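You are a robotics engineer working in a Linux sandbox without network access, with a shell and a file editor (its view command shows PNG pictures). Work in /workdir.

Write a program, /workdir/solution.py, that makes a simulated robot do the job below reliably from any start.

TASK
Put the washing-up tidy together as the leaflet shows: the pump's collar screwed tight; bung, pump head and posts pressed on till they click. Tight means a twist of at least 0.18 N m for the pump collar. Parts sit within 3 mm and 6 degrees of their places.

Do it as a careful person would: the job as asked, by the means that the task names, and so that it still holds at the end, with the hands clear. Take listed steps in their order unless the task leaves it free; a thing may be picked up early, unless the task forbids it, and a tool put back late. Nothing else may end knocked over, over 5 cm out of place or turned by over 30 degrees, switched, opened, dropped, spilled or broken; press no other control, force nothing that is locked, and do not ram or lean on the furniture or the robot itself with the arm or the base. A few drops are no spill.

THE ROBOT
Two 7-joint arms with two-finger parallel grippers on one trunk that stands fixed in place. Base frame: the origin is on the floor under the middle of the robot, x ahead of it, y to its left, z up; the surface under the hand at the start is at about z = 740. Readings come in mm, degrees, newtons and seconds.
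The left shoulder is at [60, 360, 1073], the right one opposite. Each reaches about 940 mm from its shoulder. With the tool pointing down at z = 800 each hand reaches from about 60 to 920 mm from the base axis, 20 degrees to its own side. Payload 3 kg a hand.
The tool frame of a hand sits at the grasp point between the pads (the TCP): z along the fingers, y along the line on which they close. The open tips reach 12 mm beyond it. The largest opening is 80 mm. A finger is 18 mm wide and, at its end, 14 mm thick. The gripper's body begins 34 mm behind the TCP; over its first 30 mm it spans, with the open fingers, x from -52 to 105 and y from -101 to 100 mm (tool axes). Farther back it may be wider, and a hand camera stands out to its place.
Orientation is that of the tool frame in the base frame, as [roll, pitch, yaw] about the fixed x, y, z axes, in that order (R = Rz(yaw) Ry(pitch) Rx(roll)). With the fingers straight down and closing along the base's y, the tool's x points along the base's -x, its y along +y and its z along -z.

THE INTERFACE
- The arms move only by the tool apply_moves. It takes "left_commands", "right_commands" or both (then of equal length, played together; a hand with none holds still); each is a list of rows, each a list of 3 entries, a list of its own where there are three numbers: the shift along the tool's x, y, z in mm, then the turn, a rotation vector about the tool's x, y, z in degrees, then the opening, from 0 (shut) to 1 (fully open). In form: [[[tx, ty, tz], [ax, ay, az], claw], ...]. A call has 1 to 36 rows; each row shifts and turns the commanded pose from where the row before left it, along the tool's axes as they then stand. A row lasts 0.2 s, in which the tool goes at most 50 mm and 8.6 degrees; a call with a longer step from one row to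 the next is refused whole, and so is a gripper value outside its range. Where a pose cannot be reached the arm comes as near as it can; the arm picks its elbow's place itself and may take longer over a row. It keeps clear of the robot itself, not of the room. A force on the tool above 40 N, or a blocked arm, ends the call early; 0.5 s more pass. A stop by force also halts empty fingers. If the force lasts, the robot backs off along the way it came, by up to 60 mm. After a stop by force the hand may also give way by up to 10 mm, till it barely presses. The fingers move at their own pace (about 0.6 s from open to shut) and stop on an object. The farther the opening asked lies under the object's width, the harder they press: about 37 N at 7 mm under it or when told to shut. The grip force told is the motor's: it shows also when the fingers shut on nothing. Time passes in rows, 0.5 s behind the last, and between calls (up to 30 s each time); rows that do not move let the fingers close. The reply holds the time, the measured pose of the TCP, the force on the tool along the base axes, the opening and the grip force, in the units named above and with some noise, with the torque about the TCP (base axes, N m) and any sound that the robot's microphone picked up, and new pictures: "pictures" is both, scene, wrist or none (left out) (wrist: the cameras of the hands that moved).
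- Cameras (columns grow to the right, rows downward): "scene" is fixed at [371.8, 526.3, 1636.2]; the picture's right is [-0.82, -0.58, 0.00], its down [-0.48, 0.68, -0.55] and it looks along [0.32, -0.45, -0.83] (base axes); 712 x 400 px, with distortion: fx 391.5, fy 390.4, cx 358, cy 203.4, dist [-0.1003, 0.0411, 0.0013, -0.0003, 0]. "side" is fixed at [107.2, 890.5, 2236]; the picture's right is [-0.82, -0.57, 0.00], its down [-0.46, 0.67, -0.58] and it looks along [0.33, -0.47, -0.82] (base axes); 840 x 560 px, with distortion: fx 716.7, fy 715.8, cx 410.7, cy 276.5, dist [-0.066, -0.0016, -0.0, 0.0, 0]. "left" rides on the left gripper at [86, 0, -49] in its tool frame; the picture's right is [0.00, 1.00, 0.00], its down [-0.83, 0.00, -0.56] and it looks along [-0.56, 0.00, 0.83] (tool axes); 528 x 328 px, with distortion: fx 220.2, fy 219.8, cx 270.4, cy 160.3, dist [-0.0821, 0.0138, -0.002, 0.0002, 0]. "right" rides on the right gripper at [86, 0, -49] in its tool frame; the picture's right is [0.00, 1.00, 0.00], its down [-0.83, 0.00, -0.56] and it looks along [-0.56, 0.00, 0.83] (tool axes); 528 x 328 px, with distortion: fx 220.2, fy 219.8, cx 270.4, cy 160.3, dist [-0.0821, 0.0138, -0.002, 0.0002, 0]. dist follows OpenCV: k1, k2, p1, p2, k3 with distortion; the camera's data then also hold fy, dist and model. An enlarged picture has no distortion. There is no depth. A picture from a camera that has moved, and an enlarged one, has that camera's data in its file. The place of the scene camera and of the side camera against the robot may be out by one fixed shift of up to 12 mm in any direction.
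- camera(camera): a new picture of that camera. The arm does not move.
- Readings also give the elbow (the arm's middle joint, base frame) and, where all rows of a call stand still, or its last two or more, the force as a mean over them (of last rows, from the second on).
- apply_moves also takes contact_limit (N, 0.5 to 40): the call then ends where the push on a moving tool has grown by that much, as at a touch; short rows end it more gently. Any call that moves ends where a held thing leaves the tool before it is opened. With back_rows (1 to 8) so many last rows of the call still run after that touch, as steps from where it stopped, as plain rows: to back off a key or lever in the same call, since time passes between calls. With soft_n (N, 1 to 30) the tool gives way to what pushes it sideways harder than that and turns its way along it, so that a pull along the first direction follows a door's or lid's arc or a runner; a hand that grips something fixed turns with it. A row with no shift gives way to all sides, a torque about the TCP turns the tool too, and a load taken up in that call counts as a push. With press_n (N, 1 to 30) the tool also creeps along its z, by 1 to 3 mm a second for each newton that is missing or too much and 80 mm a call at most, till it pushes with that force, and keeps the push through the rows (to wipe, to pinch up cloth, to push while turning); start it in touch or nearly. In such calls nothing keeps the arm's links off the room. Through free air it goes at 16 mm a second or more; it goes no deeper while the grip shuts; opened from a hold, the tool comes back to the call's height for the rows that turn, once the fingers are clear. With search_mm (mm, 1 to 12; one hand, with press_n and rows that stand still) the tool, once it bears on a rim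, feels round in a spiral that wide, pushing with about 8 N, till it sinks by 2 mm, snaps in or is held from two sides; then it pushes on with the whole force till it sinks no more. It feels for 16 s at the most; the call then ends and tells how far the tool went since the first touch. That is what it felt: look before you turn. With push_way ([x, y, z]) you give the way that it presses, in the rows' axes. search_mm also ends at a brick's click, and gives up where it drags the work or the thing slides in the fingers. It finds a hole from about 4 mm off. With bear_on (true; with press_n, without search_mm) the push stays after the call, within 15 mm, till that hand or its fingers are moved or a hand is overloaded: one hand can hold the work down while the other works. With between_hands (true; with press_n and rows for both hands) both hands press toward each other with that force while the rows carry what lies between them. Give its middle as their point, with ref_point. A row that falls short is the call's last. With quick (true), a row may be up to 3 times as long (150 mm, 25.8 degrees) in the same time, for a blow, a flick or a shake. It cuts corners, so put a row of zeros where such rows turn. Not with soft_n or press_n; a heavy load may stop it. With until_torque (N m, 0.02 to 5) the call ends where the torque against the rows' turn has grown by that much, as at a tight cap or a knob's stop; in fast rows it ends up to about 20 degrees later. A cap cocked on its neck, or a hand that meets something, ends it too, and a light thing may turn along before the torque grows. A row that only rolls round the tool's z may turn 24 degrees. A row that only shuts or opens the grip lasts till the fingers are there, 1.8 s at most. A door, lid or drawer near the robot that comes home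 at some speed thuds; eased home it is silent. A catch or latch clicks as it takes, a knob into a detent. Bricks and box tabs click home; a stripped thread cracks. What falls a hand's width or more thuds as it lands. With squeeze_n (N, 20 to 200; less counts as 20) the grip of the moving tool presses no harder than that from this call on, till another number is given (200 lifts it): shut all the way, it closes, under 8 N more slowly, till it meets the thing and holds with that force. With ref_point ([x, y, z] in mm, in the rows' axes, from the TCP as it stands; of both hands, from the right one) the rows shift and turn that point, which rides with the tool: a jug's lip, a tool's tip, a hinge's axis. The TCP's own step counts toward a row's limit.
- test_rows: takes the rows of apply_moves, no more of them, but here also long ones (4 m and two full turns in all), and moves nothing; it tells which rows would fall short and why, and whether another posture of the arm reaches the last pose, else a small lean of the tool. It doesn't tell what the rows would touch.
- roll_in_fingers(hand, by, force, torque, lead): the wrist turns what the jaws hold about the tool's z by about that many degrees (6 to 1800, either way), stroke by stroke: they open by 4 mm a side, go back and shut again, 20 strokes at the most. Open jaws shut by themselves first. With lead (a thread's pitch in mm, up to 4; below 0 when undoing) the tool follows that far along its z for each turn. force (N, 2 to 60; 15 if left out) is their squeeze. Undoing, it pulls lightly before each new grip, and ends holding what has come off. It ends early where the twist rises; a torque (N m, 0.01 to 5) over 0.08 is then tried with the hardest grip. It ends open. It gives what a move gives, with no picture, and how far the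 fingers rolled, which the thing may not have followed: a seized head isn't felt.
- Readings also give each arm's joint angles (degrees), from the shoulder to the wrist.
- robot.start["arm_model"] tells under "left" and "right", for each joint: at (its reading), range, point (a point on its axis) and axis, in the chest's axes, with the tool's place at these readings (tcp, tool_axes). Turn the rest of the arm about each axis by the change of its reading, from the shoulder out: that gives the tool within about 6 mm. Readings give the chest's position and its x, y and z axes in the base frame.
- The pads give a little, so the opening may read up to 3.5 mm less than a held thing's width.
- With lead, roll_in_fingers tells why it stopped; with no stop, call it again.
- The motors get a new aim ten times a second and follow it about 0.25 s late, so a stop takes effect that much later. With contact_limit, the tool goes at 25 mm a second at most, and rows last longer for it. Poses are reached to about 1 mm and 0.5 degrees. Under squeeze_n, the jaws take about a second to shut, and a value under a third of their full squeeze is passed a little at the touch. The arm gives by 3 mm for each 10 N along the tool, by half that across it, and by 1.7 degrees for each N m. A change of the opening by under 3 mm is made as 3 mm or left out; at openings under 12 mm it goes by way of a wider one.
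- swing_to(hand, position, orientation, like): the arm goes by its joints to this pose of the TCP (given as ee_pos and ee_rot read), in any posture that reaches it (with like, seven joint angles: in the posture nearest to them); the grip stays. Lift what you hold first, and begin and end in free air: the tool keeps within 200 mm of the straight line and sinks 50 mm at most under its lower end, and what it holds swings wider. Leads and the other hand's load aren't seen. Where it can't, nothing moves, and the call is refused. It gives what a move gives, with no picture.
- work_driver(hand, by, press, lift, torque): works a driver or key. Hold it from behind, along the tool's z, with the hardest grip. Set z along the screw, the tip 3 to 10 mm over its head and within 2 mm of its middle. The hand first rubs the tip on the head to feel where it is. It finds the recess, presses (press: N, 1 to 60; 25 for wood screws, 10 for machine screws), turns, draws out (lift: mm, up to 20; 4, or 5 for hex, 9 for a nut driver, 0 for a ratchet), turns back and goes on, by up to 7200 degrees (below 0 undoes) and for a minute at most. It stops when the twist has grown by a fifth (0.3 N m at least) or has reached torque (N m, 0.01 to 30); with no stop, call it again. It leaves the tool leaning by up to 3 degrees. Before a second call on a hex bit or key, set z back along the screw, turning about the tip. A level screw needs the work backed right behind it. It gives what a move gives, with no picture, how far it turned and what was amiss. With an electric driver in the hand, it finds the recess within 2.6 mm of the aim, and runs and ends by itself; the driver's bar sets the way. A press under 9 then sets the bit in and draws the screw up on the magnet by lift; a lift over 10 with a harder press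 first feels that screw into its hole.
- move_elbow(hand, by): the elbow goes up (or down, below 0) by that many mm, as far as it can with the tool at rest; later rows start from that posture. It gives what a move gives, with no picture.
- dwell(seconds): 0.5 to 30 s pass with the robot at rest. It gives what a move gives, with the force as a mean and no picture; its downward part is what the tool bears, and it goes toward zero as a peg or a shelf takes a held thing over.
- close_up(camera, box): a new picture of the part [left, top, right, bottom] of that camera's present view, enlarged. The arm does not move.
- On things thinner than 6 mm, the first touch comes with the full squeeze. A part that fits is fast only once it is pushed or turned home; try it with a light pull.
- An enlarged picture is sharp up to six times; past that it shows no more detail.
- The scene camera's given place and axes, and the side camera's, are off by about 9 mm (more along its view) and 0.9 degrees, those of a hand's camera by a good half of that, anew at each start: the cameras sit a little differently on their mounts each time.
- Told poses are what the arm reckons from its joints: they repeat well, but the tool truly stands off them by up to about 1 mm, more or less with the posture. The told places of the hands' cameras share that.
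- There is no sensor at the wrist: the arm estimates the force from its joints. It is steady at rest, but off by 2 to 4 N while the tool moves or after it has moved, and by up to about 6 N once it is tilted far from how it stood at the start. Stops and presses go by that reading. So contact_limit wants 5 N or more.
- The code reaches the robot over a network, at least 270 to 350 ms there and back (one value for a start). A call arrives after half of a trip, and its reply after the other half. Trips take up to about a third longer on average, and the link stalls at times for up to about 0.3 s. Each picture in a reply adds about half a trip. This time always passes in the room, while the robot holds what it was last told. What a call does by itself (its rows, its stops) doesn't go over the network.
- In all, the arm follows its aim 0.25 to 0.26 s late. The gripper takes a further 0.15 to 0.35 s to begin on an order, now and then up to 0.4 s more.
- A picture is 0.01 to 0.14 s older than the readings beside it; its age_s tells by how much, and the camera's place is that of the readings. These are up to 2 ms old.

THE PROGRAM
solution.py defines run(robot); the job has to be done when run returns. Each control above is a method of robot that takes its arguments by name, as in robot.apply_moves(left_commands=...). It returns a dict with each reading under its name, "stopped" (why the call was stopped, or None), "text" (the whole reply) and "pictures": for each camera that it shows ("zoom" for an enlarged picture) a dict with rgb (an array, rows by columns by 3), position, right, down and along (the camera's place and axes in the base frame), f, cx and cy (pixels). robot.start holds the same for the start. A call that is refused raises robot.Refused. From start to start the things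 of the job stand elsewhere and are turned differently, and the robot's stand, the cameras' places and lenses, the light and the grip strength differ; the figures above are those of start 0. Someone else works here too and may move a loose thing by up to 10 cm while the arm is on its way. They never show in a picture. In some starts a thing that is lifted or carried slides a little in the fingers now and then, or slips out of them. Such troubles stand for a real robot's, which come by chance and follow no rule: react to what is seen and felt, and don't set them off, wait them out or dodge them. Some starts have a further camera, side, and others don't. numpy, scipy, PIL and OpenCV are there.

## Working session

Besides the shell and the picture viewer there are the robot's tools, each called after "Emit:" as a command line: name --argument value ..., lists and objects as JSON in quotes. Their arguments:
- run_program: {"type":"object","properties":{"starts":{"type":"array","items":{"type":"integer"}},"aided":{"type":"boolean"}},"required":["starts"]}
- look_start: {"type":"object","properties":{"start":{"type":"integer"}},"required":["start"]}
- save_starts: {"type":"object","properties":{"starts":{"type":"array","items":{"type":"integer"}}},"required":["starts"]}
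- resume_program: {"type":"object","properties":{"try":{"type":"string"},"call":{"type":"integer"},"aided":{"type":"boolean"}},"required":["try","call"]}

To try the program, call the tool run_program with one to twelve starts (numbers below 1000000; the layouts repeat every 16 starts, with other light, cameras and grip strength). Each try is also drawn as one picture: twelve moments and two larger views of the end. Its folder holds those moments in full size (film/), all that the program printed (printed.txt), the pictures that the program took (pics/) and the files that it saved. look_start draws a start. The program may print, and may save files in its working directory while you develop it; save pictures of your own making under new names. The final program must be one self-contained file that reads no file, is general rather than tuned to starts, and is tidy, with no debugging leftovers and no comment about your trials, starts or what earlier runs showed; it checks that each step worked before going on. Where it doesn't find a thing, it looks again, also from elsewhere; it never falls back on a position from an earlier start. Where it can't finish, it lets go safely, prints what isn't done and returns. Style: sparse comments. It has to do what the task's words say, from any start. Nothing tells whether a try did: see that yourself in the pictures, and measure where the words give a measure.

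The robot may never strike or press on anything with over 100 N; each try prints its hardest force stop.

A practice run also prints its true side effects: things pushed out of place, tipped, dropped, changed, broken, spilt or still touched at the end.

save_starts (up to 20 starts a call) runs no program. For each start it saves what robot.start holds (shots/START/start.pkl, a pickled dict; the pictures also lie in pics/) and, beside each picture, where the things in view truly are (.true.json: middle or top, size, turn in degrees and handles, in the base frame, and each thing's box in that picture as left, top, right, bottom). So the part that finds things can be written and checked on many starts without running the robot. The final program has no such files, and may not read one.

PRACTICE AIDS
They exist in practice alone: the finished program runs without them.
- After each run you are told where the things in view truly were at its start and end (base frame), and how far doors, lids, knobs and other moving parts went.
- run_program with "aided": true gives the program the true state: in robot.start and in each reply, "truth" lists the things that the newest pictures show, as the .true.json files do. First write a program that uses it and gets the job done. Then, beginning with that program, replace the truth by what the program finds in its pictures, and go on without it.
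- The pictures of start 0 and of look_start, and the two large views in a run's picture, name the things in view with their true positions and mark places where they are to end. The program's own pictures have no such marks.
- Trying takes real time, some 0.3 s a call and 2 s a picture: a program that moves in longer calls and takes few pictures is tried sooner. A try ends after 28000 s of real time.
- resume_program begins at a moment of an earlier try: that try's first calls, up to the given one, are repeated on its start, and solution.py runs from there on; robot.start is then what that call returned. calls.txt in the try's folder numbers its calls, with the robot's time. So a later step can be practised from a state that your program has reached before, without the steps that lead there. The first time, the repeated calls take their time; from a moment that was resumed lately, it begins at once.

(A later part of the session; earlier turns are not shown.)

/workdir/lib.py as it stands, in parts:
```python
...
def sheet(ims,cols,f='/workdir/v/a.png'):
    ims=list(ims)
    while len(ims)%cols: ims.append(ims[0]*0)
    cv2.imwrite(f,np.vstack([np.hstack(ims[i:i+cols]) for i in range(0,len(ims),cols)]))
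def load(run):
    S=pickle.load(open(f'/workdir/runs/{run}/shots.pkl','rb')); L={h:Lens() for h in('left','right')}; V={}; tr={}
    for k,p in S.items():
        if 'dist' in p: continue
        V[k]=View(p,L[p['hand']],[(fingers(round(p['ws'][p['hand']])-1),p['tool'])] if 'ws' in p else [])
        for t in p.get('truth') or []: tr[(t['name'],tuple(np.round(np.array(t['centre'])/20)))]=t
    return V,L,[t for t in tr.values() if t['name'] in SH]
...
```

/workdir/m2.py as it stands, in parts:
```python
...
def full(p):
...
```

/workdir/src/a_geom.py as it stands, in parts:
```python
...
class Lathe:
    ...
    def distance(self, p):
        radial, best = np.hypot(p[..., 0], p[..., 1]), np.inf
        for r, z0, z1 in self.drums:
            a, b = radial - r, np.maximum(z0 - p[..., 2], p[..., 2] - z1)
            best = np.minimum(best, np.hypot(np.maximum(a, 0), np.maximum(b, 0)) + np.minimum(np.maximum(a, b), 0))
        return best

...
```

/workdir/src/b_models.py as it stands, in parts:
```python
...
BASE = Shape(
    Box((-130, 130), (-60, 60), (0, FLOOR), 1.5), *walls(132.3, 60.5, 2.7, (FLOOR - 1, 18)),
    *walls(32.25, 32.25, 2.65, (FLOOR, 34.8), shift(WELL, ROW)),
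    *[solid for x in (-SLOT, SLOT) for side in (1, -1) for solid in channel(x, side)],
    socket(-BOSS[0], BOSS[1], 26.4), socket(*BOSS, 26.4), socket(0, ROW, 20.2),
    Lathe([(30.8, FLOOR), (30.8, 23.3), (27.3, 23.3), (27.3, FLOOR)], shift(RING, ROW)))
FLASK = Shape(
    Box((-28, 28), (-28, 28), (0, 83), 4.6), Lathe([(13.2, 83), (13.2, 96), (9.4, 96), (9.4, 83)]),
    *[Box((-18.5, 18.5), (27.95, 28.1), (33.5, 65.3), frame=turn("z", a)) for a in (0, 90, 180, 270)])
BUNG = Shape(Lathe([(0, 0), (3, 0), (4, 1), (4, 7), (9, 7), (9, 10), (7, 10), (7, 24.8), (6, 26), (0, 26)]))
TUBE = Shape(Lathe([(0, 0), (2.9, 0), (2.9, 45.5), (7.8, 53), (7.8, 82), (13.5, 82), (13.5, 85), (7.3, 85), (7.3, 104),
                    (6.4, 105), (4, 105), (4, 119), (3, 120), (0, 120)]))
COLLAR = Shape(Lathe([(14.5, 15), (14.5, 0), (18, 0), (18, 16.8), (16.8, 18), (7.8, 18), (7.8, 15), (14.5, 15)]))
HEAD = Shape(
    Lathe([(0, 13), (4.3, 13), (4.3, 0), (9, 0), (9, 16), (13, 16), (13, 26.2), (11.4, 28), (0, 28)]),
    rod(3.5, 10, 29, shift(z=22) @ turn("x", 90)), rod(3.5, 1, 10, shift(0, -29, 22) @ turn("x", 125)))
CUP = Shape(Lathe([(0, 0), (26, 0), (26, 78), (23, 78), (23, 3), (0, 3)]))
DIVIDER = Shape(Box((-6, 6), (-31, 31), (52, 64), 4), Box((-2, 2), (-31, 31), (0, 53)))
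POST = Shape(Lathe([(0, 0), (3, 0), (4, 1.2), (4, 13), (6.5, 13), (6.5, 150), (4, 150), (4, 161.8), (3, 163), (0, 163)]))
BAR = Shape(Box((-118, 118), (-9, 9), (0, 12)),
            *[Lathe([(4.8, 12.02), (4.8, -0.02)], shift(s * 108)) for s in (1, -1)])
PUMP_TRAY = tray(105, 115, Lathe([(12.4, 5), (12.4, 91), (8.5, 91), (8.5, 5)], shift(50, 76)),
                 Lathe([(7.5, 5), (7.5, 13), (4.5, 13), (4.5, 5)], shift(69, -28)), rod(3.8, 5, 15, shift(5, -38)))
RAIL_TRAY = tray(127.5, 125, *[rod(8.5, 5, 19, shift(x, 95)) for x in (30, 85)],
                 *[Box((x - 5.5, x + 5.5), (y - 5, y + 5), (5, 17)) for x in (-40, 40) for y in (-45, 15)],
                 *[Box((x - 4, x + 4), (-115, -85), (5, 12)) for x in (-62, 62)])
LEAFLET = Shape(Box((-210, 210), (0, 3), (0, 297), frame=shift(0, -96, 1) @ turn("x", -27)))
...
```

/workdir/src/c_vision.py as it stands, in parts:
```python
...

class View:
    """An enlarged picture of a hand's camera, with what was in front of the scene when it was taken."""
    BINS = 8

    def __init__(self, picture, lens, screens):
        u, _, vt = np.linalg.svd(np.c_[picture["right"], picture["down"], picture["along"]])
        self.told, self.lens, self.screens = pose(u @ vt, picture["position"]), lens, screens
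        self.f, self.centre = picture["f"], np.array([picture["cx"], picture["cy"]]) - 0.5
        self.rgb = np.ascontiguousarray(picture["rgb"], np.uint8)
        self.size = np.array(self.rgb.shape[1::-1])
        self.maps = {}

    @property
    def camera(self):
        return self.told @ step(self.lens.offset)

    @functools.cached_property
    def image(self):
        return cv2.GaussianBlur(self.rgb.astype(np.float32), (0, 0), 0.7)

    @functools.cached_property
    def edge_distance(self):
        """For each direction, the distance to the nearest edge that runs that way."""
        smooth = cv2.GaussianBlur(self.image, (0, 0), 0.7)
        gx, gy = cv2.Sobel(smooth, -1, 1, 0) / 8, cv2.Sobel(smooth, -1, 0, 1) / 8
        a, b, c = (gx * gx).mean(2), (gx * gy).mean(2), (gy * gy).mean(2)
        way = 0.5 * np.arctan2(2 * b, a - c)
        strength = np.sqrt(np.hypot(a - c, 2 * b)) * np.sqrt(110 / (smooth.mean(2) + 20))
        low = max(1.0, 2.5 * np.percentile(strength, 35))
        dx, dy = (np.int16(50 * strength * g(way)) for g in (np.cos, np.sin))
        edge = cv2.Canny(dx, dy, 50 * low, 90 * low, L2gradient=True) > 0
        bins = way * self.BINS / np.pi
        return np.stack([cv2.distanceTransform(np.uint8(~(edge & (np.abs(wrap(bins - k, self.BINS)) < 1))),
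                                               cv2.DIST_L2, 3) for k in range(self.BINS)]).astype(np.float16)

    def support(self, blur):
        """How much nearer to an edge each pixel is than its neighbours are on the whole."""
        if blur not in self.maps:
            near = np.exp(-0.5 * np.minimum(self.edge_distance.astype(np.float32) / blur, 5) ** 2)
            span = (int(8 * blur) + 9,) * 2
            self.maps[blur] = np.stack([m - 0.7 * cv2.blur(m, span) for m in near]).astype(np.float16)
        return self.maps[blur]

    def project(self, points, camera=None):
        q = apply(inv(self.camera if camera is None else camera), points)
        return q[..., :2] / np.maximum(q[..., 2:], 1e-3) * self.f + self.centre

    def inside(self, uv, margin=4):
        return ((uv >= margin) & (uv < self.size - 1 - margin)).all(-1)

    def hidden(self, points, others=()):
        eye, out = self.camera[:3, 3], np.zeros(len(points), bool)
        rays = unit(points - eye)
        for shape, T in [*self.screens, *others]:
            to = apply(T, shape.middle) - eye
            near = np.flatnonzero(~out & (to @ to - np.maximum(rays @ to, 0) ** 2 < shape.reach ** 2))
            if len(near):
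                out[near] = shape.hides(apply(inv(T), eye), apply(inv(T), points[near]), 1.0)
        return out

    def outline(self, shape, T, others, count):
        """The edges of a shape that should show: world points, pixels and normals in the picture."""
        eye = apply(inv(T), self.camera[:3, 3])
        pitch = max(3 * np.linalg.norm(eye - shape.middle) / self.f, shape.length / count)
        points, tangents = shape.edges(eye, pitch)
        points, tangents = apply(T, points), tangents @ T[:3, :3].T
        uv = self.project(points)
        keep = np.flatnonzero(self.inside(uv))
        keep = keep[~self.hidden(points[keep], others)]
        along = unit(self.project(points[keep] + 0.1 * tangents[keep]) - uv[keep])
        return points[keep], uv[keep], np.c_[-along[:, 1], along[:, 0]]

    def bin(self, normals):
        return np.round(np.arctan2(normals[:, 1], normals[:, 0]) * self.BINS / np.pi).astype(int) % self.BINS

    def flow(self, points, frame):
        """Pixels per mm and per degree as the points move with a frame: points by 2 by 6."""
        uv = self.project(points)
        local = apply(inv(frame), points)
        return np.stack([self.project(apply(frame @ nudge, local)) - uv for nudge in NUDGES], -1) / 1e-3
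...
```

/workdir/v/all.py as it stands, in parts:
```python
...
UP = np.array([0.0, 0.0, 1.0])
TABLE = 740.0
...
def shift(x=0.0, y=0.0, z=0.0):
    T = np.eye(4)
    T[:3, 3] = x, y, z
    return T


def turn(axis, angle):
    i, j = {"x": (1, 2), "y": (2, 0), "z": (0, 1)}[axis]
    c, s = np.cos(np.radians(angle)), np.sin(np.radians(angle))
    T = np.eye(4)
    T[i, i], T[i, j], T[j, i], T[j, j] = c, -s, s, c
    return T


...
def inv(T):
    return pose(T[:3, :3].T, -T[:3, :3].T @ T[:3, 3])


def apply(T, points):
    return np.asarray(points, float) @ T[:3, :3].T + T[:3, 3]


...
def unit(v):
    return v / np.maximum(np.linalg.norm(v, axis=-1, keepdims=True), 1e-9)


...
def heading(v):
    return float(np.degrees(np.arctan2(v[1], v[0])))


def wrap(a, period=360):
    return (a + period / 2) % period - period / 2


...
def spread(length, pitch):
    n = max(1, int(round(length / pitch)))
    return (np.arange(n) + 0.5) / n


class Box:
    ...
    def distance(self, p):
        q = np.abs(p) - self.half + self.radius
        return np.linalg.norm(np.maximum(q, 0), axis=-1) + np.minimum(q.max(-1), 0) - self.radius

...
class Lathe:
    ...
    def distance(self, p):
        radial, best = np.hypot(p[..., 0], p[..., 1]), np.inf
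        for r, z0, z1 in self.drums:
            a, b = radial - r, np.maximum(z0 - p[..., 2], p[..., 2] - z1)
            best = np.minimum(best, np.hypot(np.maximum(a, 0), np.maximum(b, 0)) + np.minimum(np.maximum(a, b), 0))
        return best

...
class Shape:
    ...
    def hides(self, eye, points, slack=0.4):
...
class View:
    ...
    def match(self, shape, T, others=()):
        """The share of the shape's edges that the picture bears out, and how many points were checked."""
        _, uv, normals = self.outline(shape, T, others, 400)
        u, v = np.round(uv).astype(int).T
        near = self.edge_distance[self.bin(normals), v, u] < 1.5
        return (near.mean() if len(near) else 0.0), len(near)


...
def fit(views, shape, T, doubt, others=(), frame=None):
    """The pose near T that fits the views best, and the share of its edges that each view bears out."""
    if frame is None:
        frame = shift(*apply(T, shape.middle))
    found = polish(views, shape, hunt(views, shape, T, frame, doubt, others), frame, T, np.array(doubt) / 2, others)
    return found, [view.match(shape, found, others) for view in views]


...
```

View /workdir/v/a.png

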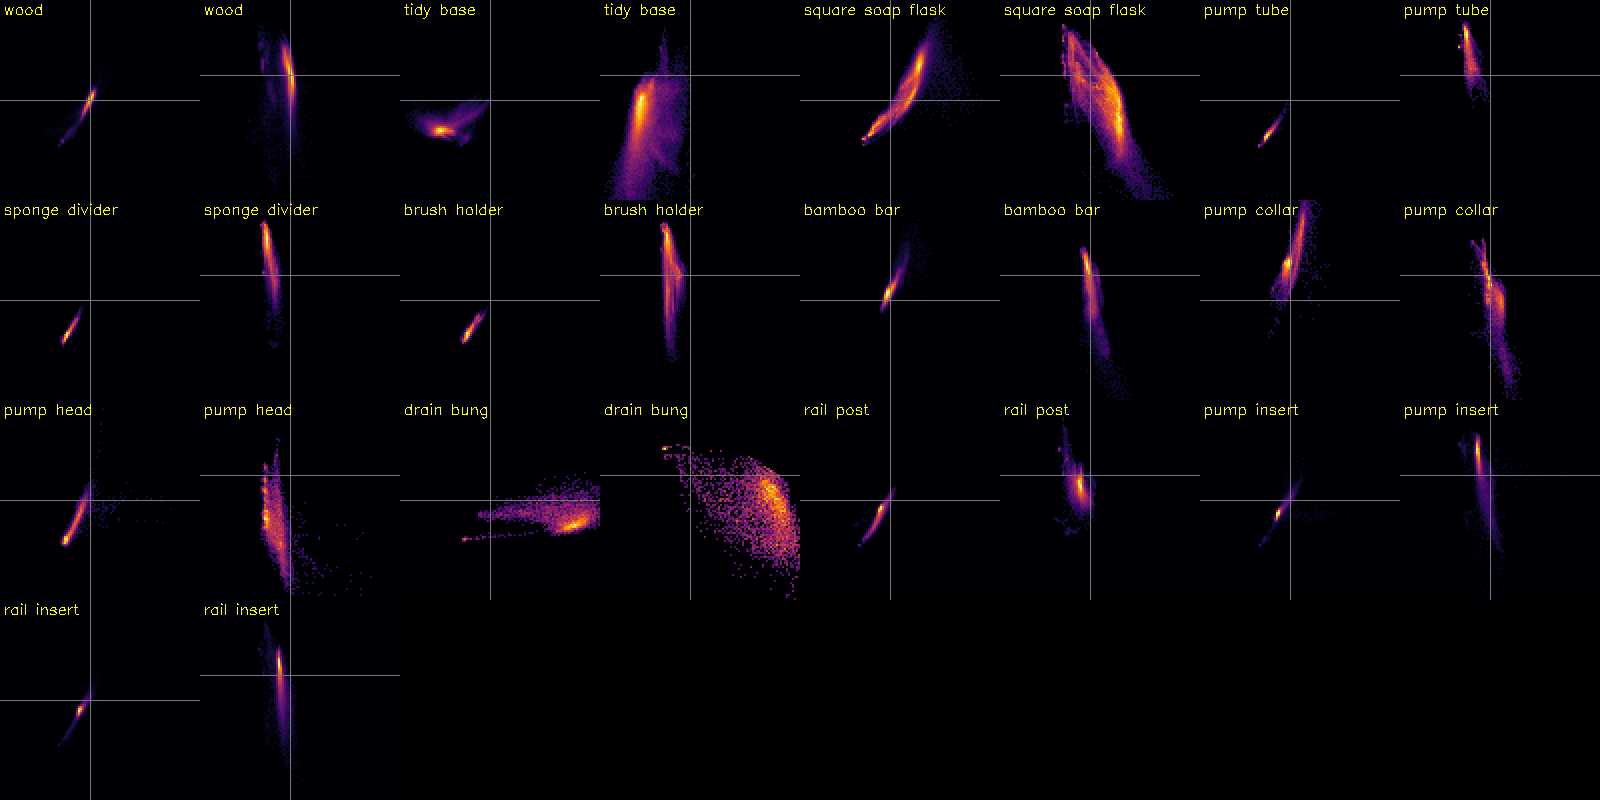

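```bash
cd /workdir && python3 - <<'E'
s=open('src/c_vision.py').read()
old=s[s.index('    @functools.cached_property\n    def edge_distance'):s.index('    def support(')]
new='''    @functools.cached_property
    def tone(self):
        """Per pixel: log red over green, log green over blue, and log brightness."""
        return np.log(self.image + 6) @ np.float32([[1, 0, 1 / 3], [-1, 1, 1 / 3], [0, -1, 1 / 3]])

    @functools.cached_property
    def edges(self):
        """Per pixel: the strength of a thinned edge, and the direction across it."""
        smooth = cv2.GaussianBlur(self.image, (0, 0), 0.7)
        gx, gy = cv2.Sobel(smooth, -1, 1, 0) / 8, cv2.Sobel(smooth, -1, 0, 1) / 8
        a, b, c = (gx * gx).mean(2), (gx * gy).mean(2), (gy * gy).mean(2)
        way = 0.5 * np.arctan2(2 * b, a - c)
        strength = np.sqrt(np.hypot(a - c, 2 * b)) * np.sqrt(110 / (smooth.mean(2) + 20))
        low = max(1.0, 2.5 * np.percentile(strength, 35))
        dx, dy = (np.int16(50 * strength * g(way)) for g in (np.cos, np.sin))
        return strength * (cv2.Canny(dx, dy, 50 * low, 90 * low, L2gradient=True) > 0), way

    @functools.cached_property
    def edge_distance(self):
        """For each direction, the distance to the nearest edge that runs that way."""
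        strength, way = self.edges
        runs = [(strength > 0) & (np.abs(wrap(way * self.BINS / np.pi - k, self.BINS)) < 1) for k in range(self.BINS)]
        return np.float16([np.minimum(cv2.distanceTransform(np.uint8(~run), cv2.DIST_L2, 3), 99) for run in runs])

    @functools.cached_property
    def unscreened(self):
        mask = np.ones(self.rgb.shape[:2], np.uint8)
        for shape, T in self.screens:
            for hull in shape.hulls:
                if apply(inv(self.camera) @ T, hull)[:, 2].min() > 10:
                    cv2.fillConvexPoly(mask, cv2.convexHull(np.int32(self.project(apply(T, hull)))), 0)
        return cv2.erode(mask, np.ones((15, 15)))

    def tinted(self, colour):
        middle, width = np.float32(COLOURS[colour])
        d = ((self.tone - self.lens.wood - middle) / width) ** 2
        return np.exp(-(d * d) @ np.ones(3, np.float32))

    def evidence(self, cue):
        """A blurred map of a colour, or of edges that could be upright or level at twice some heading."""
        blur = 2.0 * self.f / (self.camera[2, 3] - TABLE)
        if cue == "seen":
            return np.float32(self.unscreened)
        if cue in COLOURS:
            return cv2.GaussianBlur(self.tinted(cue), (0, 0), blur / 2) * self.unscreened
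        strength, way = self.edges
        v, u = np.nonzero(strength * self.unscreened)
        across = np.c_[np.cos(way[v, u]), np.sin(way[v, u])]
        n = unit(np.c_[across, -((np.c_[u, v] - self.centre) * across).sum(1) / self.f]) @ self.camera[:3, :3].T
        twice = 2 * np.arctan2(n[:, 0], -n[:, 1])
        worth = {"cos": np.cos(twice), "sin": np.sin(twice), "upright": 1.3 * np.exp(-(n[:, 2] / 0.1) ** 2) - 0.3}[cue]
        out = np.zeros_like(strength)
        out[v, u] = worth * strength[v, u] / (strength[v, u] + 4)
        return cv2.GaussianBlur(out, (0, 0), blur) * np.float32(2.5 * blur)

'''
s=s.replace(old,new)
s=s.replace('''class View:''','''# Middle and width of each colour's tone, relative to the table's.
COLOURS = {
    "wood": ((0, 0.02, 0), (0.06, 0.1, 1.0)), "tan": ((-0.11, -0.12, 0.1), (0.055, 0.085, 0.9)),
    "green": ((-0.55, -0.3, -0.9), (0.22, 0.22, 0.95)), "red": ((0.9, -0.15, -0.5), (0.47, 0.4, 1.2)),
    "amber": ((0.26, 0.2, -0.7), (0.17, 0.42, 1.0)), "gold": ((0.02, 0.62, -0.3), (0.17, 0.42, 1.0)),
    "white": ((-0.23, -0.36, 0.4), (0.1, 0.15, 0.75)), "black": ((-0.17, -0.28, -1.1), (0.16, 0.25, 0.75)),
    "bamboo": ((-0.01, 0.12, -0.1), (0.08, 0.12, 0.9)), "steel": ((-0.15, -0.22, -0.1), (0.12, 0.2, 0.7))}


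class View:''',1)
open('src/c_vision.py','w').write(s)
E
cat > src/d_find.py <<'E'


# ---------------------------------------------------------------- finding things without a guess

def learn_wood(views):
    """Sets a camera's table tone to the commonest woody one on the table's plane."""
    grid, tones = np.mgrid[380:860:6, -480:480:6, TABLE:TABLE + 1].reshape(3, -1).T, []
    for view in views:
        uv = view.project(grid)
        u, v = uv[view.inside(uv)].astype(int).T
        tones.append(view.tone[v, u])
    tones = np.vstack(tones)
    wood = np.array([0.28, 0.44])
    for width in (2, 1.5, 1, 1, 1, 1):
        near = (np.abs(tones[:, :2] - wood) < width * np.array([0.05, 0.08])).all(1)
        wood = np.median(tones[near, :2], axis=0)
    views[0].lens.wood = np.float32([*wood, np.median(tones[near, 2])])


class Scan:
    """The evidence of several views, gathered in level layers over a patch of the table."""
    CELL, LAYER, BORDER = 3.0, 10.0, 85

    def __init__(self, views, low, high):
        self.views, self.low = views, np.array(low, float)
        self.size = ((np.array(high) - low) / self.CELL).astype(int)
        self.evidence = functools.lru_cache(None)(lambda cue: [view.evidence(cue) for view in views])
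        self.layer = functools.lru_cache(None)(self.gather)

    def gather(self, cue, level):
        total = 0
        for view, evidence in zip(self.views, self.evidence(cue)):
            lens = np.array([[view.f, 0, view.centre[0]], [0, view.f, view.centre[1]], [0, 0, 1]])
            plane = (inv(view.camera) @ shift(*self.low, TABLE + level * self.LAYER))[:3, [1, 0, 3]]
            total += cv2.warpPerspective(evidence, lens @ plane * [self.CELL, self.CELL, 1], self.size[::-1],
                                         flags=cv2.INTER_LINEAR | cv2.WARP_INVERSE_MAP)
        total = np.pad(total, self.BORDER)
        return total if cue == "seen" else total / np.maximum(self.layer("seen", level), 1.3)

    @staticmethod
    @functools.lru_cache(None)
    def template(kind, rest):
        """Sample points of a resting thing: on its edges, with their tangents, and in and around its body."""
        T, rng = kind.rests[rest], np.random.default_rng(0)
        eyes = apply(inv(T), [(0, 0, 900), (-400, 0, 700), (200, 350, 700), (200, -350, 700)])
        points, tangents = map(np.vstack, zip(*[kind.shape.edges(eye, 2.0) for eye in eyes]))
        some = rng.choice(len(points), 110)
        skin = kind.shape.skin(max(2, kind.shape.reach // 20))
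        skin = skin[~kind.shape.hides(eyes[0], skin, 4)]
        around = skin[rng.choice(len(skin), 3000)] + unit(rng.normal(size=(3000, 3)) * [1, 1, 0]) @ T[:3, :3] * 11
        around = around[kind.shape.distance(around) > 6][:40]
        return (apply(T, points[some]), tangents[some] @ T[:3, :3].T,
                apply(T, skin[rng.choice(len(skin), 40)]), apply(T, around))

    def score(self, kind, rest, yaw):
        points, tangents, body, around = self.template(kind, rest)
        twice, upright = 2 * (np.arctan2(tangents[:, 1], tangents[:, 0]) + np.radians(yaw)), abs(tangents[:, 2]) > 0.8
        total = np.zeros(self.size, np.float32)
        for cue, at, weights in (("cos", points, np.cos(twice) * ~upright), ("sin", points, np.sin(twice) * ~upright),
                                 ("upright", points, upright * 1.0), (kind.colour, body, np.full(len(body), kind.vivid)),
                                 (kind.colour, around, np.full(len(around), -kind.vivid))):
            cells = apply(turn("z", yaw), at + 3 * UP) / [self.CELL, self.CELL, self.LAYER]
            for (i, j, level), weight in zip(np.round(cells).astype(int) + [self.BORDER, self.BORDER, 0], weights):
                if abs(weight) > 0.15:
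                    patch = self.layer(cue, level)[i:i + self.size[0], j:j + self.size[1]]
                    cv2.scaleAdd(patch, weight / len(at), total, total)
        return total

    def guesses(self, kind, rests):
        """Likely poses of a kind of thing, the best first."""
        found = []
        for rest in rests:
            best, yaws = np.full(self.size, -1, np.float32), np.zeros(self.size)
            for yaw in kind.yaws(rest):
                score = self.score(kind, rest, yaw)
                yaws[score > best] = yaw
                best = np.maximum(best, score)
            peaks = np.argwhere(best == cv2.dilate(best, np.ones((9, 9))))
            for i, j in peaks[np.argsort(-best[tuple(peaks.T)])[:25]]:
                place = shift(*(self.low + self.CELL * np.array([i, j])), TABLE + 3)
                found.append((best[i, j], place @ turn("z", yaws[i, j]) @ kind.rests[rest]))
        return sorted(found, key=lambda guess: -guess[0])
E
cat >> src/b_models.py <<'E'


class Kind:
    """A sort of thing: how it looks, how it may lie, which turns leave it the same, and where it can be held."""

    def __init__(self, name, shape, colour, vivid, fold, lies=(), grips=()):
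        self.name, self.shape, self.colour, self.vivid, self.fold = name, shape, colour, vivid, fold
        self.twins = np.array([turn("z", 360 * k / fold) for k in range(fold)])
        self.rests = [self.resting(R) for R in (np.eye(4), *lies)]

    def resting(self, R):
        x, y, _ = apply(R, self.shape.middle)
        return shift(-x, -y, -apply(R, self.shape.corners)[:, 2].min()) @ R

    def yaws(self, rest):
        upright = abs(self.rests[rest][2, 2]) > 0.99
        span = 360 / self.fold if upright else 360
        return spread(np.radians(span) * np.hypot(*apply(self.rests[rest], self.shape.corners)[:, :2].T).max(), 11) * span


ROUND = 24
OVER = turn("x", 180)
KINDS = {kind.name: kind for kind in (
    Kind("base", BASE, "green", 1.0, 1),
    Kind("leaflet", LEAFLET, "white", 1.0, 1),
    Kind("pump tray", PUMP_TRAY, "tan", 0.4, 1),
    Kind("rail tray", RAIL_TRAY, "tan", 0.4, 1),
    Kind("flask", FLASK, "amber", 1.0, 4, [turn("x", 90)]),
    Kind("cup", CUP, "white", 0.6, ROUND, [turn("x", 90), OVER]),
    Kind("divider", DIVIDER, "white", 0.6, 2, [turn("y", 86), turn("x", 90)]),
    Kind("tube", TUBE, "white", 0.6, ROUND, [turn("x", 83)]),
    Kind("collar", COLLAR, "gold", 1.0, ROUND, [turn("x", 90), OVER]),
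    Kind("head", HEAD, "black", 1.0, 1, [OVER, *[turn("y", s * 80) @ turn("z", s * 20) for s in (1, -1)]]),
    Kind("bung", BUNG, "red", 1.0, ROUND, [turn("x", 96.5), OVER]),
    Kind("post", POST, "steel", 0.2, ROUND, [turn("x", 90)]),
    Kind("bar", BAR, "bamboo", 0.3, 2, [turn("x", 90)]))}
E
cat >> lib.py <<'E'
NM={'tidy base':'base','square soap flask':'flask','pump tube':'tube','sponge divider':'divider','brush holder':'cup','bamboo bar':'bar','pump collar':'collar','pump head':'head','drain bung':'bung','rail post':'post','pump insert':'pump tray','rail insert':'rail tray','tidy leaflet':'leaflet'}
E
cat > t4.py <<'E'
from lib import *
import sys
for run in sorted(glob.glob('runs/010*'))[int(sys.argv[1]):int(sys.argv[2])]:
    V,L,tr=load(run[5:]); off,items=pickle.load(open(run+'/labels.pkl','rb'))
    for h in L: L[h].offset=off[h]; learn_wood([v for k,v in V.items() if k.startswith(h) and '_' in k])
    print(run,L['left'].wood,L['right'].wood)
    sc=Scan([v for k,v in V.items() if '_' in k],(280,-620),(1100,720))
    for n,kind in KINDS.items():
        t0=time.time(); G=sc.guesses(kind,[0,1] if n=='bung' else [0]); o=[]
        for T in [T for m,T in items if NM[m]==n]:
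            d=[np.linalg.norm(apply(T,kind.shape.middle)-apply(g,kind.shape.middle)) for s,g in G]
            k=next((i for i,e in enumerate(d) if e<16),None)
            o.append('MISS' if k is None else 'rank %d s %.2f d %.0f yaw %d'%(k,G[k][0],d[k],wrap(heading(T[:,0])-heading(G[k][1][:,0]),360/kind.fold)))
        print('  %-9s %.1fs'%(n,time.time()-t0),o,np.array([s for s,g in G[:4]]))
E
python3 t4.py 0 3
```

```text
runs/010_start32 [0.29 0.43 4.63] [0.29 0.4  4.6 ]
  base      2.0s ['rank 0 s 0.63 d 4 yaw 0'] [0.63 0.35 0.35 0.33]
  leaflet   2.0s [] [0.35 0.35 0.33 0.33]
  pump tray 0.9s ['rank 0 s 0.72 d 6 yaw 0'] [0.72 0.5  0.4  0.39]
  rail tray 0.7s ['rank 0 s 0.64 d 4 yaw 0'] [0.64 0.46 0.39 0.35]
  flask     0.4s ['rank 0 s 0.44 d 5 yaw -3'] [0.44 0.37 0.16 0.15]
  cup       0.0s ['rank 0 s 0.78 d 4 yaw 0'] [0.78 0.28 0.28 0.28]
  divider   0.1s ['rank 1 s 0.51 d 3 yaw 11', 'rank 0 s 0.62 d 2 yaw -8'] [0.62 0.51 0.39 0.39]
  tube      0.1s ['rank 0 s 0.39 d 5 yaw -2'] [0.39 0.3  0.3  0.28]
  collar    0.2s ['rank 0 s 0.90 d 1 yaw -7'] [0.9  0.4  0.3  0.21]
  head      0.3s ['rank 0 s 0.69 d 3 yaw 8'] [0.69 0.48 0.39 0.39]
  bung      0.2s ['rank 0 s 0.63 d 2 yaw -3'] [0.63 0.51 0.21 0.21]
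  post      0.3s ['rank 2 s 0.22 d 2 yaw 0', 'rank 3 s 0.20 d 1 yaw 0'] [0.29 0.22 0.22 0.2 ]Traceback (most recent call last):
  File "/workdir/t4.py", line 9, in <module>
    t0=time.time(); G=sc.guesses(kind,[0,1] if n=='bung' else [0]); o=[]
                      ~~~~~~~~~~^^^^^^^^^^^^^^^^^^^^^^^^^^^^^^^^^^
  File "/workdir/v/all.py", line 701, in guesses
    score = self.score(kind, rest, yaw)
  File "/workdir/v/all.py", line 682, in score
    points, tangents, body, around = self.template(kind, rest)
                                     ~~~~~~~~~~~~~^^^^^^^^^^^^
  File "/workdir/v/all.py", line 677, in template
    around = around[kind.shape.distance(around) > 6][:40]
                    ~~~~~~~~~~~~~~~~~~~^^^^^^^^
  File "/workdir/v/all.py", line 244, in distance
    return np.min([s.distance(apply(b, points)) for s, b in zip(self.solids, self.backs)], axis=0)
           ~~~~~~^^^^^^^^^^^^^^^^^^^^^^^^^^^^^^^^^^^^^^^^^^^^^^^^^^^^^^^^^^^^^^^^^^^^^^^^^^^^^^^^^
    return _wrapreduction(a, np.minimum, 'min', axis, None, out,
                          keepdims=keepdims, initial=initial, where=where)
    return ufunc.reduce(obj, axis, dtype, out, **passkwargs)
           ~~~~~~~~~~~~^^^^^^^^^^^^^^^^^^^^^^^^^^^^^^^^^^^^^
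ValueError: setting an array element with a sequence. The requested array has an inhomogeneous shape after 1 dimensions. The detected shape was (3,) + inhomogeneous part.
```

```bash
cd /workdir && sed -i 's/radial, best = np.hypot(p\[..., 0\], p\[..., 1\]), np.inf/radial, best = np.hypot(p[..., 0], p[..., 1]), np.full(p.shape[:-1], np.inf)/' src/a_geom.py && (python3 t4.py 0 4 > o1 2>&1 & python3 t4.py 4 8 > o2 2>&1; wait); cat o1 o2 | grep -v "rank 0 s 0.[5-9]" 
```

```text
runs/010_start32 [0.29 0.43 4.63] [0.29 0.4  4.6 ]
  leaflet   2.6s [] [0.35 0.35 0.33 0.33]
  flask     0.6s ['rank 0 s 0.44 d 5 yaw -3'] [0.44 0.37 0.16 0.15]
  tube      0.2s ['rank 0 s 0.39 d 5 yaw -2'] [0.39 0.3  0.3  0.28]
  post      0.4s ['rank 2 s 0.22 d 2 yaw 0', 'rank 3 s 0.20 d 1 yaw 0'] [0.29 0.22 0.22 0.2 ]
  bar       0.4s ['rank 5 s 0.32 d 8 yaw 0'] [0.42 0.42 0.41 0.33]
runs/010_start33 [0.3  0.45 4.62] [0.26 0.38 4.56]
  leaflet   2.4s ['MISS'] [0.44 0.43 0.42 0.41]
  flask     0.6s ['rank 0 s 0.42 d 4 yaw 6'] [0.42 0.31 0.3  0.17]
  tube      0.2s ['rank 0 s 0.39 d 7 yaw 3'] [0.39 0.33 0.33 0.32]
  collar    0.2s ['rank 0 s 1.01 d 2 yaw 3'] [1.01 0.3  0.21 0.2 ]
  post      0.4s ['rank 9 s 0.14 d 3 yaw 0', 'rank 3 s 0.17 d 4 yaw 0'] [0.22 0.22 0.21 0.17]
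runs/010_start34 [0.27 0.43 4.68] [0.26 0.42 4.72]
  leaflet   2.5s ['MISS'] [0.36 0.36 0.34 0.33]
  tube      0.2s ['rank 0 s 0.39 d 8 yaw -7'] [0.39 0.27 0.25 0.24]
  post      0.3s ['rank 6 s 0.16 d 3 yaw 0', 'rank 3 s 0.19 d 3 yaw 0'] [0.23 0.21 0.2  0.19]
runs/010_start35 [0.26 0.44 4.69] [0.27 0.42 4.69]
  leaflet   2.5s ['MISS'] [0.37 0.35 0.33 0.33]
  flask     0.5s ['rank 0 s 0.45 d 3 yaw -3'] [0.45 0.22 0.18 0.16]
  tube      0.2s ['rank 0 s 0.47 d 7 yaw 1'] [0.47 0.29 0.29 0.27]
  collar    0.1s ['rank 0 s 1.00 d 2 yaw 1'] [1.   0.35 0.3  0.25]
  post      0.3s ['rank 4 s 0.18 d 2 yaw 1', 'rank 11 s 0.15 d 3 yaw 1'] [0.31 0.28 0.2  0.19]
  bar       0.4s ['rank 1 s 0.39 d 6 yaw 2'] [0.41 0.39 0.38 0.38]
runs/010_start36 [0.32 0.51 4.58] [0.3  0.47 4.72]
  leaflet   2.6s ['MISS'] [0.36 0.36 0.34 0.33]
  flask     0.6s ['rank 0 s 0.44 d 4 yaw -6'] [0.44 0.43 0.26 0.22]
  tube      0.2s ['rank 0 s 0.38 d 10 yaw -5'] [0.38 0.25 0.24 0.24]
  post      0.4s ['rank 0 s 0.23 d 5 yaw -7', 'rank 2 s 0.19 d 3 yaw -7'] [0.23 0.2  0.19 0.18]
  bar       0.4s ['rank 0 s 0.49 d 7 yaw 2'] [0.49 0.42 0.4  0.4 ]
runs/010_start37 [0.27 0.4  4.7 ] [0.26 0.36 4.65]
  leaflet   2.5s ['MISS'] [0.4  0.39 0.38 0.38]
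  flask     0.6s ['rank 0 s 0.38 d 6 yaw 21'] [0.38 0.34 0.34 0.23]
  tube      0.2s ['rank 0 s 0.44 d 5 yaw 5'] [0.44 0.34 0.34 0.34]
  post      0.4s ['rank 11 s 0.13 d 2 yaw -4', 'rank 4 s 0.15 d 3 yaw -4'] [0.21 0.18 0.17 0.16]
runs/010_start38 [0.31 0.5  4.53] [0.27 0.45 4.49]
  leaflet   2.6s [] [0.38 0.37 0.37 0.36]
  tube      0.2s ['rank 0 s 0.31 d 9 yaw 2'] [0.31 0.26 0.25 0.25]
  collar    0.2s ['rank 0 s 1.01 d 3 yaw 0'] [1.01 0.31 0.3  0.2 ]
  post      0.4s ['rank 5 s 0.16 d 4 yaw 1', 'rank 0 s 0.21 d 3 yaw 1'] [0.21 0.19 0.19 0.18]
runs/010_start39 [0.25 0.43 4.42] [0.26 0.43 4.51]
  leaflet   2.3s ['MISS'] [0.34 0.33 0.32 0.32]
  tube      0.2s ['rank 0 s 0.42 d 9 yaw 4'] [0.42 0.28 0.26 0.26]
  post      0.3s ['rank 4 s 0.16 d 4 yaw 5', 'rank 5 s 0.15 d 5 yaw 5'] [0.17 0.17 0.17 0.16]
```

```bash
cd /workdir && cat > t5.py <<'E'
from lib import *
ims=[]
for run in sorted(glob.glob('runs/010*'))[:6]:
    V,L,tr=load(run[5:]); off,items=pickle.load(open(run+'/labels.pkl','rb'))
    for h in L: L[h].offset=off[h]; learn_wood([v for k,v in V.items() if k.startswith(h) and '_' in k])
    sc=Scan([v for k,v in V.items() if '_' in k],(280,-620),(1100,720))
    G=sc.guesses(KINDS['leaflet'],[0]); print([(np.round(T[:3,3]),round(heading(T[:,0]))) for n,T in items if 'leaf' in n],[(np.round(T[:2,3]),round(heading(T[:,0]))) for s,T in G[:3]])
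    for lv in(0,5,14):
        im=np.dstack([sc.layer('white',lv),np.hypot(sc.layer('cos',lv),sc.layer('sin',lv))*1.5,sc.layer('wood',lv)*.6])[85:-85,85:-85][::-1,::-1]
        ims.append(np.uint8(np.clip(im*255,0,255)))
sheet(ims[:12],3)
E
python3 t5.py
```

```text
[] [(array([337.,  50.]), -87), (array([441., 619.]), 179), (array([426., 622.]), 179)]
[(array([ 962., -125.,  742.]), -90)] [(array([ 772., -364.]), 87), (array([ 787., -402.]), 93), (array([ 772., -349.]), 87)]
[(array([923.,  22., 743.]), -91)] [(array([ 843., -545.]), 1), (array([ 827., -545.]), 4), (array([832., -44.]), -50)]
[(array([1011., -225.,  744.]), -90)] [(array([ 802., -236.]), 90), (array([ 846., -332.]), -10), (array([ 802., -191.]), 90)]
[(array([926., -18., 745.]), -91)] [(array([763., -62.]), 90), (array([670.,  28.]), 90), (array([ 757., -295.]), 87)]
[(array([ 966., -123.,  742.]), -90)] [(array([ 784., -104.]), 90), (array([ 787., -366.]), 93), (array([781., -29.]), 90)]
```

View /workdir/v/a.png

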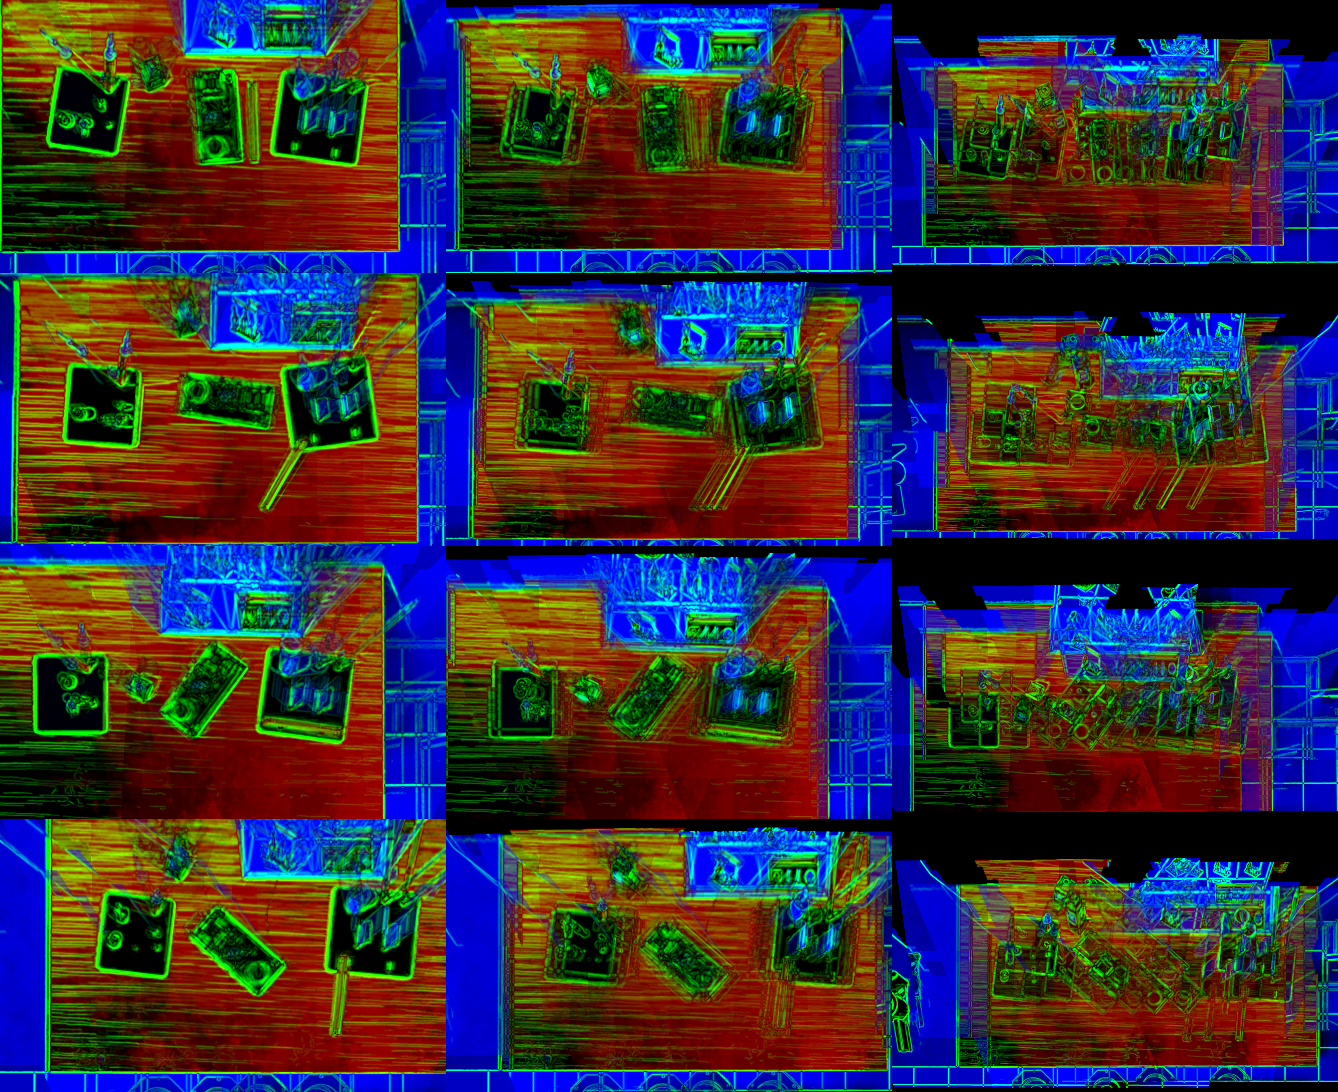

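```bash
cd /workdir && cat > t5.py <<'E'
from lib import *
for run in sorted(glob.glob('runs/010*')):
    V,L,tr=load(run[5:]); off,items=pickle.load(open(run+'/labels.pkl','rb'))
    for h in L: L[h].offset=off[h]; learn_wood([v for k,v in V.items() if k.startswith(h) and '_' in k])
    vs=[v for k,v in V.items() if '_' in k]
    sc=Scan(vs,(600,-500),(1100,500)); print([(np.round(T[:3,3]),round(heading(T[:,0]))) for n,T in items if 'leaf' in n])
    for hh,viv in((25,1),(45,1),(45,2),(82,2)):
        sh=Shape(Box((-210, 210), (0, 3), (0, hh), frame=shift(0, -96, 1) @ turn("x", -27)))
        k=Kind('l',sh,'white',viv,1); k.yaws=lambda r:np.arange(-110,-70,2.5)
        G=sc.guesses(k,[0]); F,m=fit([v for v in vs if v.match(sh,G[0][1])[1]>10],sh,G[0][1],[20,20,3,.3,.3,3])
        print('    ',hh,viv,[(round(float(s),2),np.round(T[:2,3]),round(heading(T[:,0]))) for s,T in G[:3]],np.round(F[:3,3]),np.round(heading(F[:,0])),np.mean([a for a,n in m]).round(2))
E
python3 t5.py | sed 's/array//g'
```

```text
[]
     25 1 [(0.54, ([992., -49.]), -88), (0.52, ([992., -85.]), -88), (0.48, ([1175.,  295.]), -90)] [1005.  -40.  741.] -89.0 0.56
     45 1 [(0.5, ([ 975., -161.]), -90), (0.46, ([972., -71.]), -90), (0.46, ([ 972., -125.]), -90)] [ 974. -144.  741.] -89.0 0.44
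     45 2 [(0.73, ([ 975., -161.]), -90), (0.65, ([ 972., -215.]), -90), (0.63, ([972., -68.]), -90)] [ 974. -144.  741.] -89.0 0.44
     82 2 [(0.92, ([1030.,  -57.]), -95), (0.84, ([1033.,    9.]), -95), (0.83, ([1042., -122.]), -90)] [1040.  -55.  747.] -90.0 0.64
[(([ 962., -125.,  742.]), -90)]
     25 1 [(0.47, ([ 938., -221.]), -90), (0.47, ([ 935., -127.]), -88), (0.46, ([ 938., -179.]), -90)] [ 939. -209.  745.] -89.0 0.57
     45 1 [(0.47, ([ 912., -131.]), -90), (0.46, ([ 915., -152.]), -90), (0.46, ([ 915., -173.]), -90)] [ 915. -122.  741.] -89.0 0.53
     45 2 [(0.65, ([ 912., -131.]), -90), (0.64, ([ 915., -173.]), -90), (0.64, ([ 915., -197.]), -90)] [ 915. -122.  741.] -89.0 0.53
     82 2 [(0.83, ([ 967., -134.]), -92), (0.82, ([ 967., -107.]), -92), (0.79, ([ 979., -200.]), -90)] [ 980. -135.  746.] -91.0 0.55
[(([923.,  22., 743.]), -91)]
     25 1 [(0.44, ([902.,  70.]), -90), (0.43, ([902.,  13.]), -90), (0.43, ([902., -26.]), -90)] [901.  57. 744.] -90.0 0.58
     45 1 [(0.42, ([876., -92.]), -90), (0.42, ([ 876., -149.]), -90), (0.4, ([876., -59.]), -90)] [ 877. -106.  741.] -90.0 0.48
     45 2 [(0.58, ([876., -92.]), -90), (0.56, ([930., 106.]), -90), (0.56, ([ 876., -149.]), -90)] [ 877. -106.  741.] -90.0 0.48
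     82 2 [(0.85, ([928.,  12.]), -95), (0.74, ([940., -50.]), -90), (0.72, ([931.,  81.]), -95)] [938.  12. 746.] -91.0 0.6
[(([1011., -225.,  744.]), -90)]
     25 1 [(0.51, ([1169.,  223.]), -90), (0.49, ([1169.,  250.]), -90), (0.49, ([1169.,  196.]), -90)] [1174.  222.  743.] -90.0 0.54
     45 1 [(0.42, ([1146.,  205.]), -90), (0.41, ([ 963., -299.]), -90), (0.41, ([1146.,  223.]), -90)] [1142.  194.  741.] -93.0 0.5
     45 2 [(0.6, ([1146.,  205.]), -90), (0.59, ([1020., -143.]), -90), (0.58, ([ 960., -299.]), -90)] [1142.  194.  741.] -93.0 0.5
     82 2 [(0.88, ([1018., -234.]), -95), (0.87, ([1021., -210.]), -95), (0.83, ([1021., -165.]), -95)] [1023. -222.  744.] -95.0 0.51
[(([926., -18., 745.]), -91)]
     25 1 [(0.58, ([905., -44.]), -90), (0.58, ([905., -23.]), -90), (0.56, ([905.,   1.]), -90)] [907. -28. 743.] -90.0 0.54
     45 1 [(0.44, ([873., -72.]), -92), (0.44, ([882., -86.]), -90), (0.42, ([882., -32.]), -90)] [866. -55. 744.] -90.0 0.57
     45 2 [(0.62, ([882., -92.]), -90), (0.6, ([882., -53.]), -90), (0.59, ([922., -83.]), -78)] [867. -90. 744.] -90.0 0.57
     82 2 [(0.83, ([931., -26.]), -92), (0.82, ([931.,  -5.]), -92), (0.78, ([931.,  43.]), -92)] [946. -29. 746.] -90.0 0.48
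[(([ 966., -123.,  742.]), -90)]
     25 1 [(0.55, ([1178., -299.]), -90), (0.53, ([1178.,  295.]), -90), (0.53, ([1178.,  313.]), -90)] [1181. -289.  742.] -90.0 0.34
     45 1 [(0.44, ([ 921., -151.]), -88), (0.44, ([ 921., -187.]), -88), (0.42, ([915., -97.]), -88)] [ 922. -155.  738.] -87.0 0.57
     45 2 [(0.62, ([ 918., -134.]), -90), (0.61, ([ 918., -200.]), -90), (0.61, ([ 918., -158.]), -90)] [ 919. -120.  741.] -89.0 0.52
     82 2 [(0.87, ([ 973., -105.]), -95), (0.86, ([ 970., -132.]), -95), (0.82, ([973., -63.]), -95)] [976. -91. 744.] -94.0 0.47
[]
     25 1 [(0.46, ([944., -28.]), -88), (0.43, ([944., -58.]), -88), (0.43, ([944., -73.]), -88)] [944. -21. 742.] -89.0 0.55
     45 1 [(0.41, ([ 915., -104.]), -90), (0.38, ([915., -50.]), -90), (0.37, ([ 918., -152.]), -90)] [912. -84. 741.] -91.0 0.43
     45 2 [(0.59, ([918., -92.]), -90), (0.55, ([918., -62.]), -90), (0.53, ([961., -92.]), -78)] [910. -69. 741.] -91.0 0.5
     82 2 [(0.84, ([973.,  -8.]), -92), (0.8, ([973., -32.]), -92), (0.7, ([ 964., -125.]), -88)] [972. -25. 744.] -93.0 0.44
[(([ 914., -127.,  744.]), -91)]
     25 1 [(0.59, ([ 893., -158.]), -90), (0.58, ([ 893., -137.]), -90), (0.56, ([ 893., -116.]), -90)] [ 891. -143.  746.] -90.0 0.66
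     45 1 [(0.42, ([ 861., -174.]), -92), (0.41, ([ 864., -138.]), -92), (0.39, ([ 861., -201.]), -92)] [ 854. -168.  744.] -90.0 0.52
     45 2 [(0.59, ([ 910., -182.]), -78), (0.58, ([ 867., -161.]), -90), (0.57, ([921., -44.]), -90)] [ 896. -194.  740.] -77.0 0.27
     82 2 [(0.83, ([ 922., -111.]), -95), (0.82, ([ 916., -134.]), -92), (0.78, ([922., -69.]), -95)] [ 920. -126.  746.] -93.0 0.47
```

```bash
cd /workdir && cat >> src/d_find.py <<'E'

    def leaflet(self):
        """The leaflet faces the robot: a band of paper with bare table before it and at both its ends."""
        paper = self.layer("white", 0)
        ends = cv2.blur(paper, (12, 8))
        score = (np.roll(cv2.blur(paper, (136, 12)), -7, 0) - np.roll(cv2.blur(paper, (136, 6)), 4, 0)
                 - 0.4 * (np.roll(ends, (-4, 78), (0, 1)) + np.roll(ends, (-4, -78), (0, 1))))
        cell = np.array(np.unravel_index(score.argmax(), score.shape)) - self.BORDER
        return shift(*(self.low + self.CELL * cell + [96, 0]), TABLE) @ turn("z", -90)


def showing(views, shape, T, most=5):
    """The views that show most of a thing."""
    points = apply(T, shape.corners)[::1 + len(shape.corners) // 40]
    shown = []
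    for view in views:
        uv = view.project(points)
        u, v = uv[view.inside(uv)].astype(int).T
        size = view.f / np.linalg.norm(points.mean(0) - view.camera[:3, 3])
        shown.append(view.unscreened[v, u].sum() / len(points) * size ** 0.5)
    return [views[i] for i in np.argsort(shown)[::-1][:most] if shown[i] > 0.25 * max(shown)]


def likeness(views, kind, T, others):
    """The shares of a thing's edges and of its colour that the views bear out."""
    matches = np.array([view.match(kind.shape, T, others) for view in views]).reshape(-1, 2)
    skin, tints = apply(T, kind.shape.skin(max(2, kind.shape.reach // 8))), []
    for view in views:
        uv = view.project(skin)
        shown = np.flatnonzero(view.inside(uv))
        u, v = np.round(uv[shown[~view.hidden(skin[shown], others)]]).astype(int).T
        tints.extend(tinted(view.tone[v, u] - view.lens.wood, kind.colour))
    return matches[:, 0] @ matches[:, 1] / (matches[:, 1].sum() + 5), sum(tints) / (len(tints) + 5)
E
python3 - <<'E'
s=open('/workdir/src/c_vision.py').read()
old=s[s.index('    def tinted('):s.index('    def evidence(')]
s=s.replace(old,'')
s=s.replace('self.tinted(cue)','tinted(self.tone - self.lens.wood, cue)')
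s=s.replace('''class View:''','''def tinted(tone, colour):
    middle, width = np.float32(COLOURS[colour])
    d = ((tone - middle) / width) ** 2
    return np.exp(-(d * d) @ np.ones(3, np.float32))


class View:''',1)
open('/workdir/src/c_vision.py','w').write(s)
E
cat > t4.py <<'E'
from lib import *
import sys
for run in sorted(glob.glob('runs/010*'))[int(sys.argv[1]):int(sys.argv[2])]:
    V,L,tr=load(run[5:]); off,items=pickle.load(open(run+'/labels.pkl','rb'))
    for h in L: L[h].offset=off[h]; learn_wood([v for k,v in V.items() if k.startswith(h) and '_' in k])
    vs=[v for k,v in V.items() if '_' in k]
    sc=Scan(vs,(280,-620),(1100,720)); found=[]
    for n,kind in KINDS.items():
        t0=time.time(); G=[(0,sc.leaflet())] if n=='leaflet' else sc.guesses(kind,[0,1] if n=='bung' else [0]); o=[]; good=[]
        for s,g in G[:14 if n=='post' else 6 if n=='bar' else 4 if n=='divider' else 3]:
            vv=showing(vs,kind.shape,g)
            F,m=fit(vv,kind.shape,g,[12,12,7,1,1,8] if n!='bar' else [12,12,10,4,4,5],found); e,c=likeness(vv,kind,F,found)
            d=min([np.linalg.norm(apply(T,kind.shape.middle)-apply(F,kind.shape.middle)) for m,T in items if NM[m]==n]+[999])
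            o.append(('*%.1f ' %d if d<8 else '')+'%.2f/%.2f'%(e,c))
            if d<8: good.append((kind.shape,F))
        found+=good[:2 if n in('post','divider') else 1]
        print('%-9s %.1fs'%(n,time.time()-t0),'  '.join(o))
E
(python3 t4.py 0 4 > o1 2>&1 & python3 t4.py 4 8 > o2 2>&1; wait); cat o1 o2 | sort
```

```text
Shell command timed out.
Tool interaction exceeded 880.0 seconds.
```

```bash

```

```text
(no output)
```

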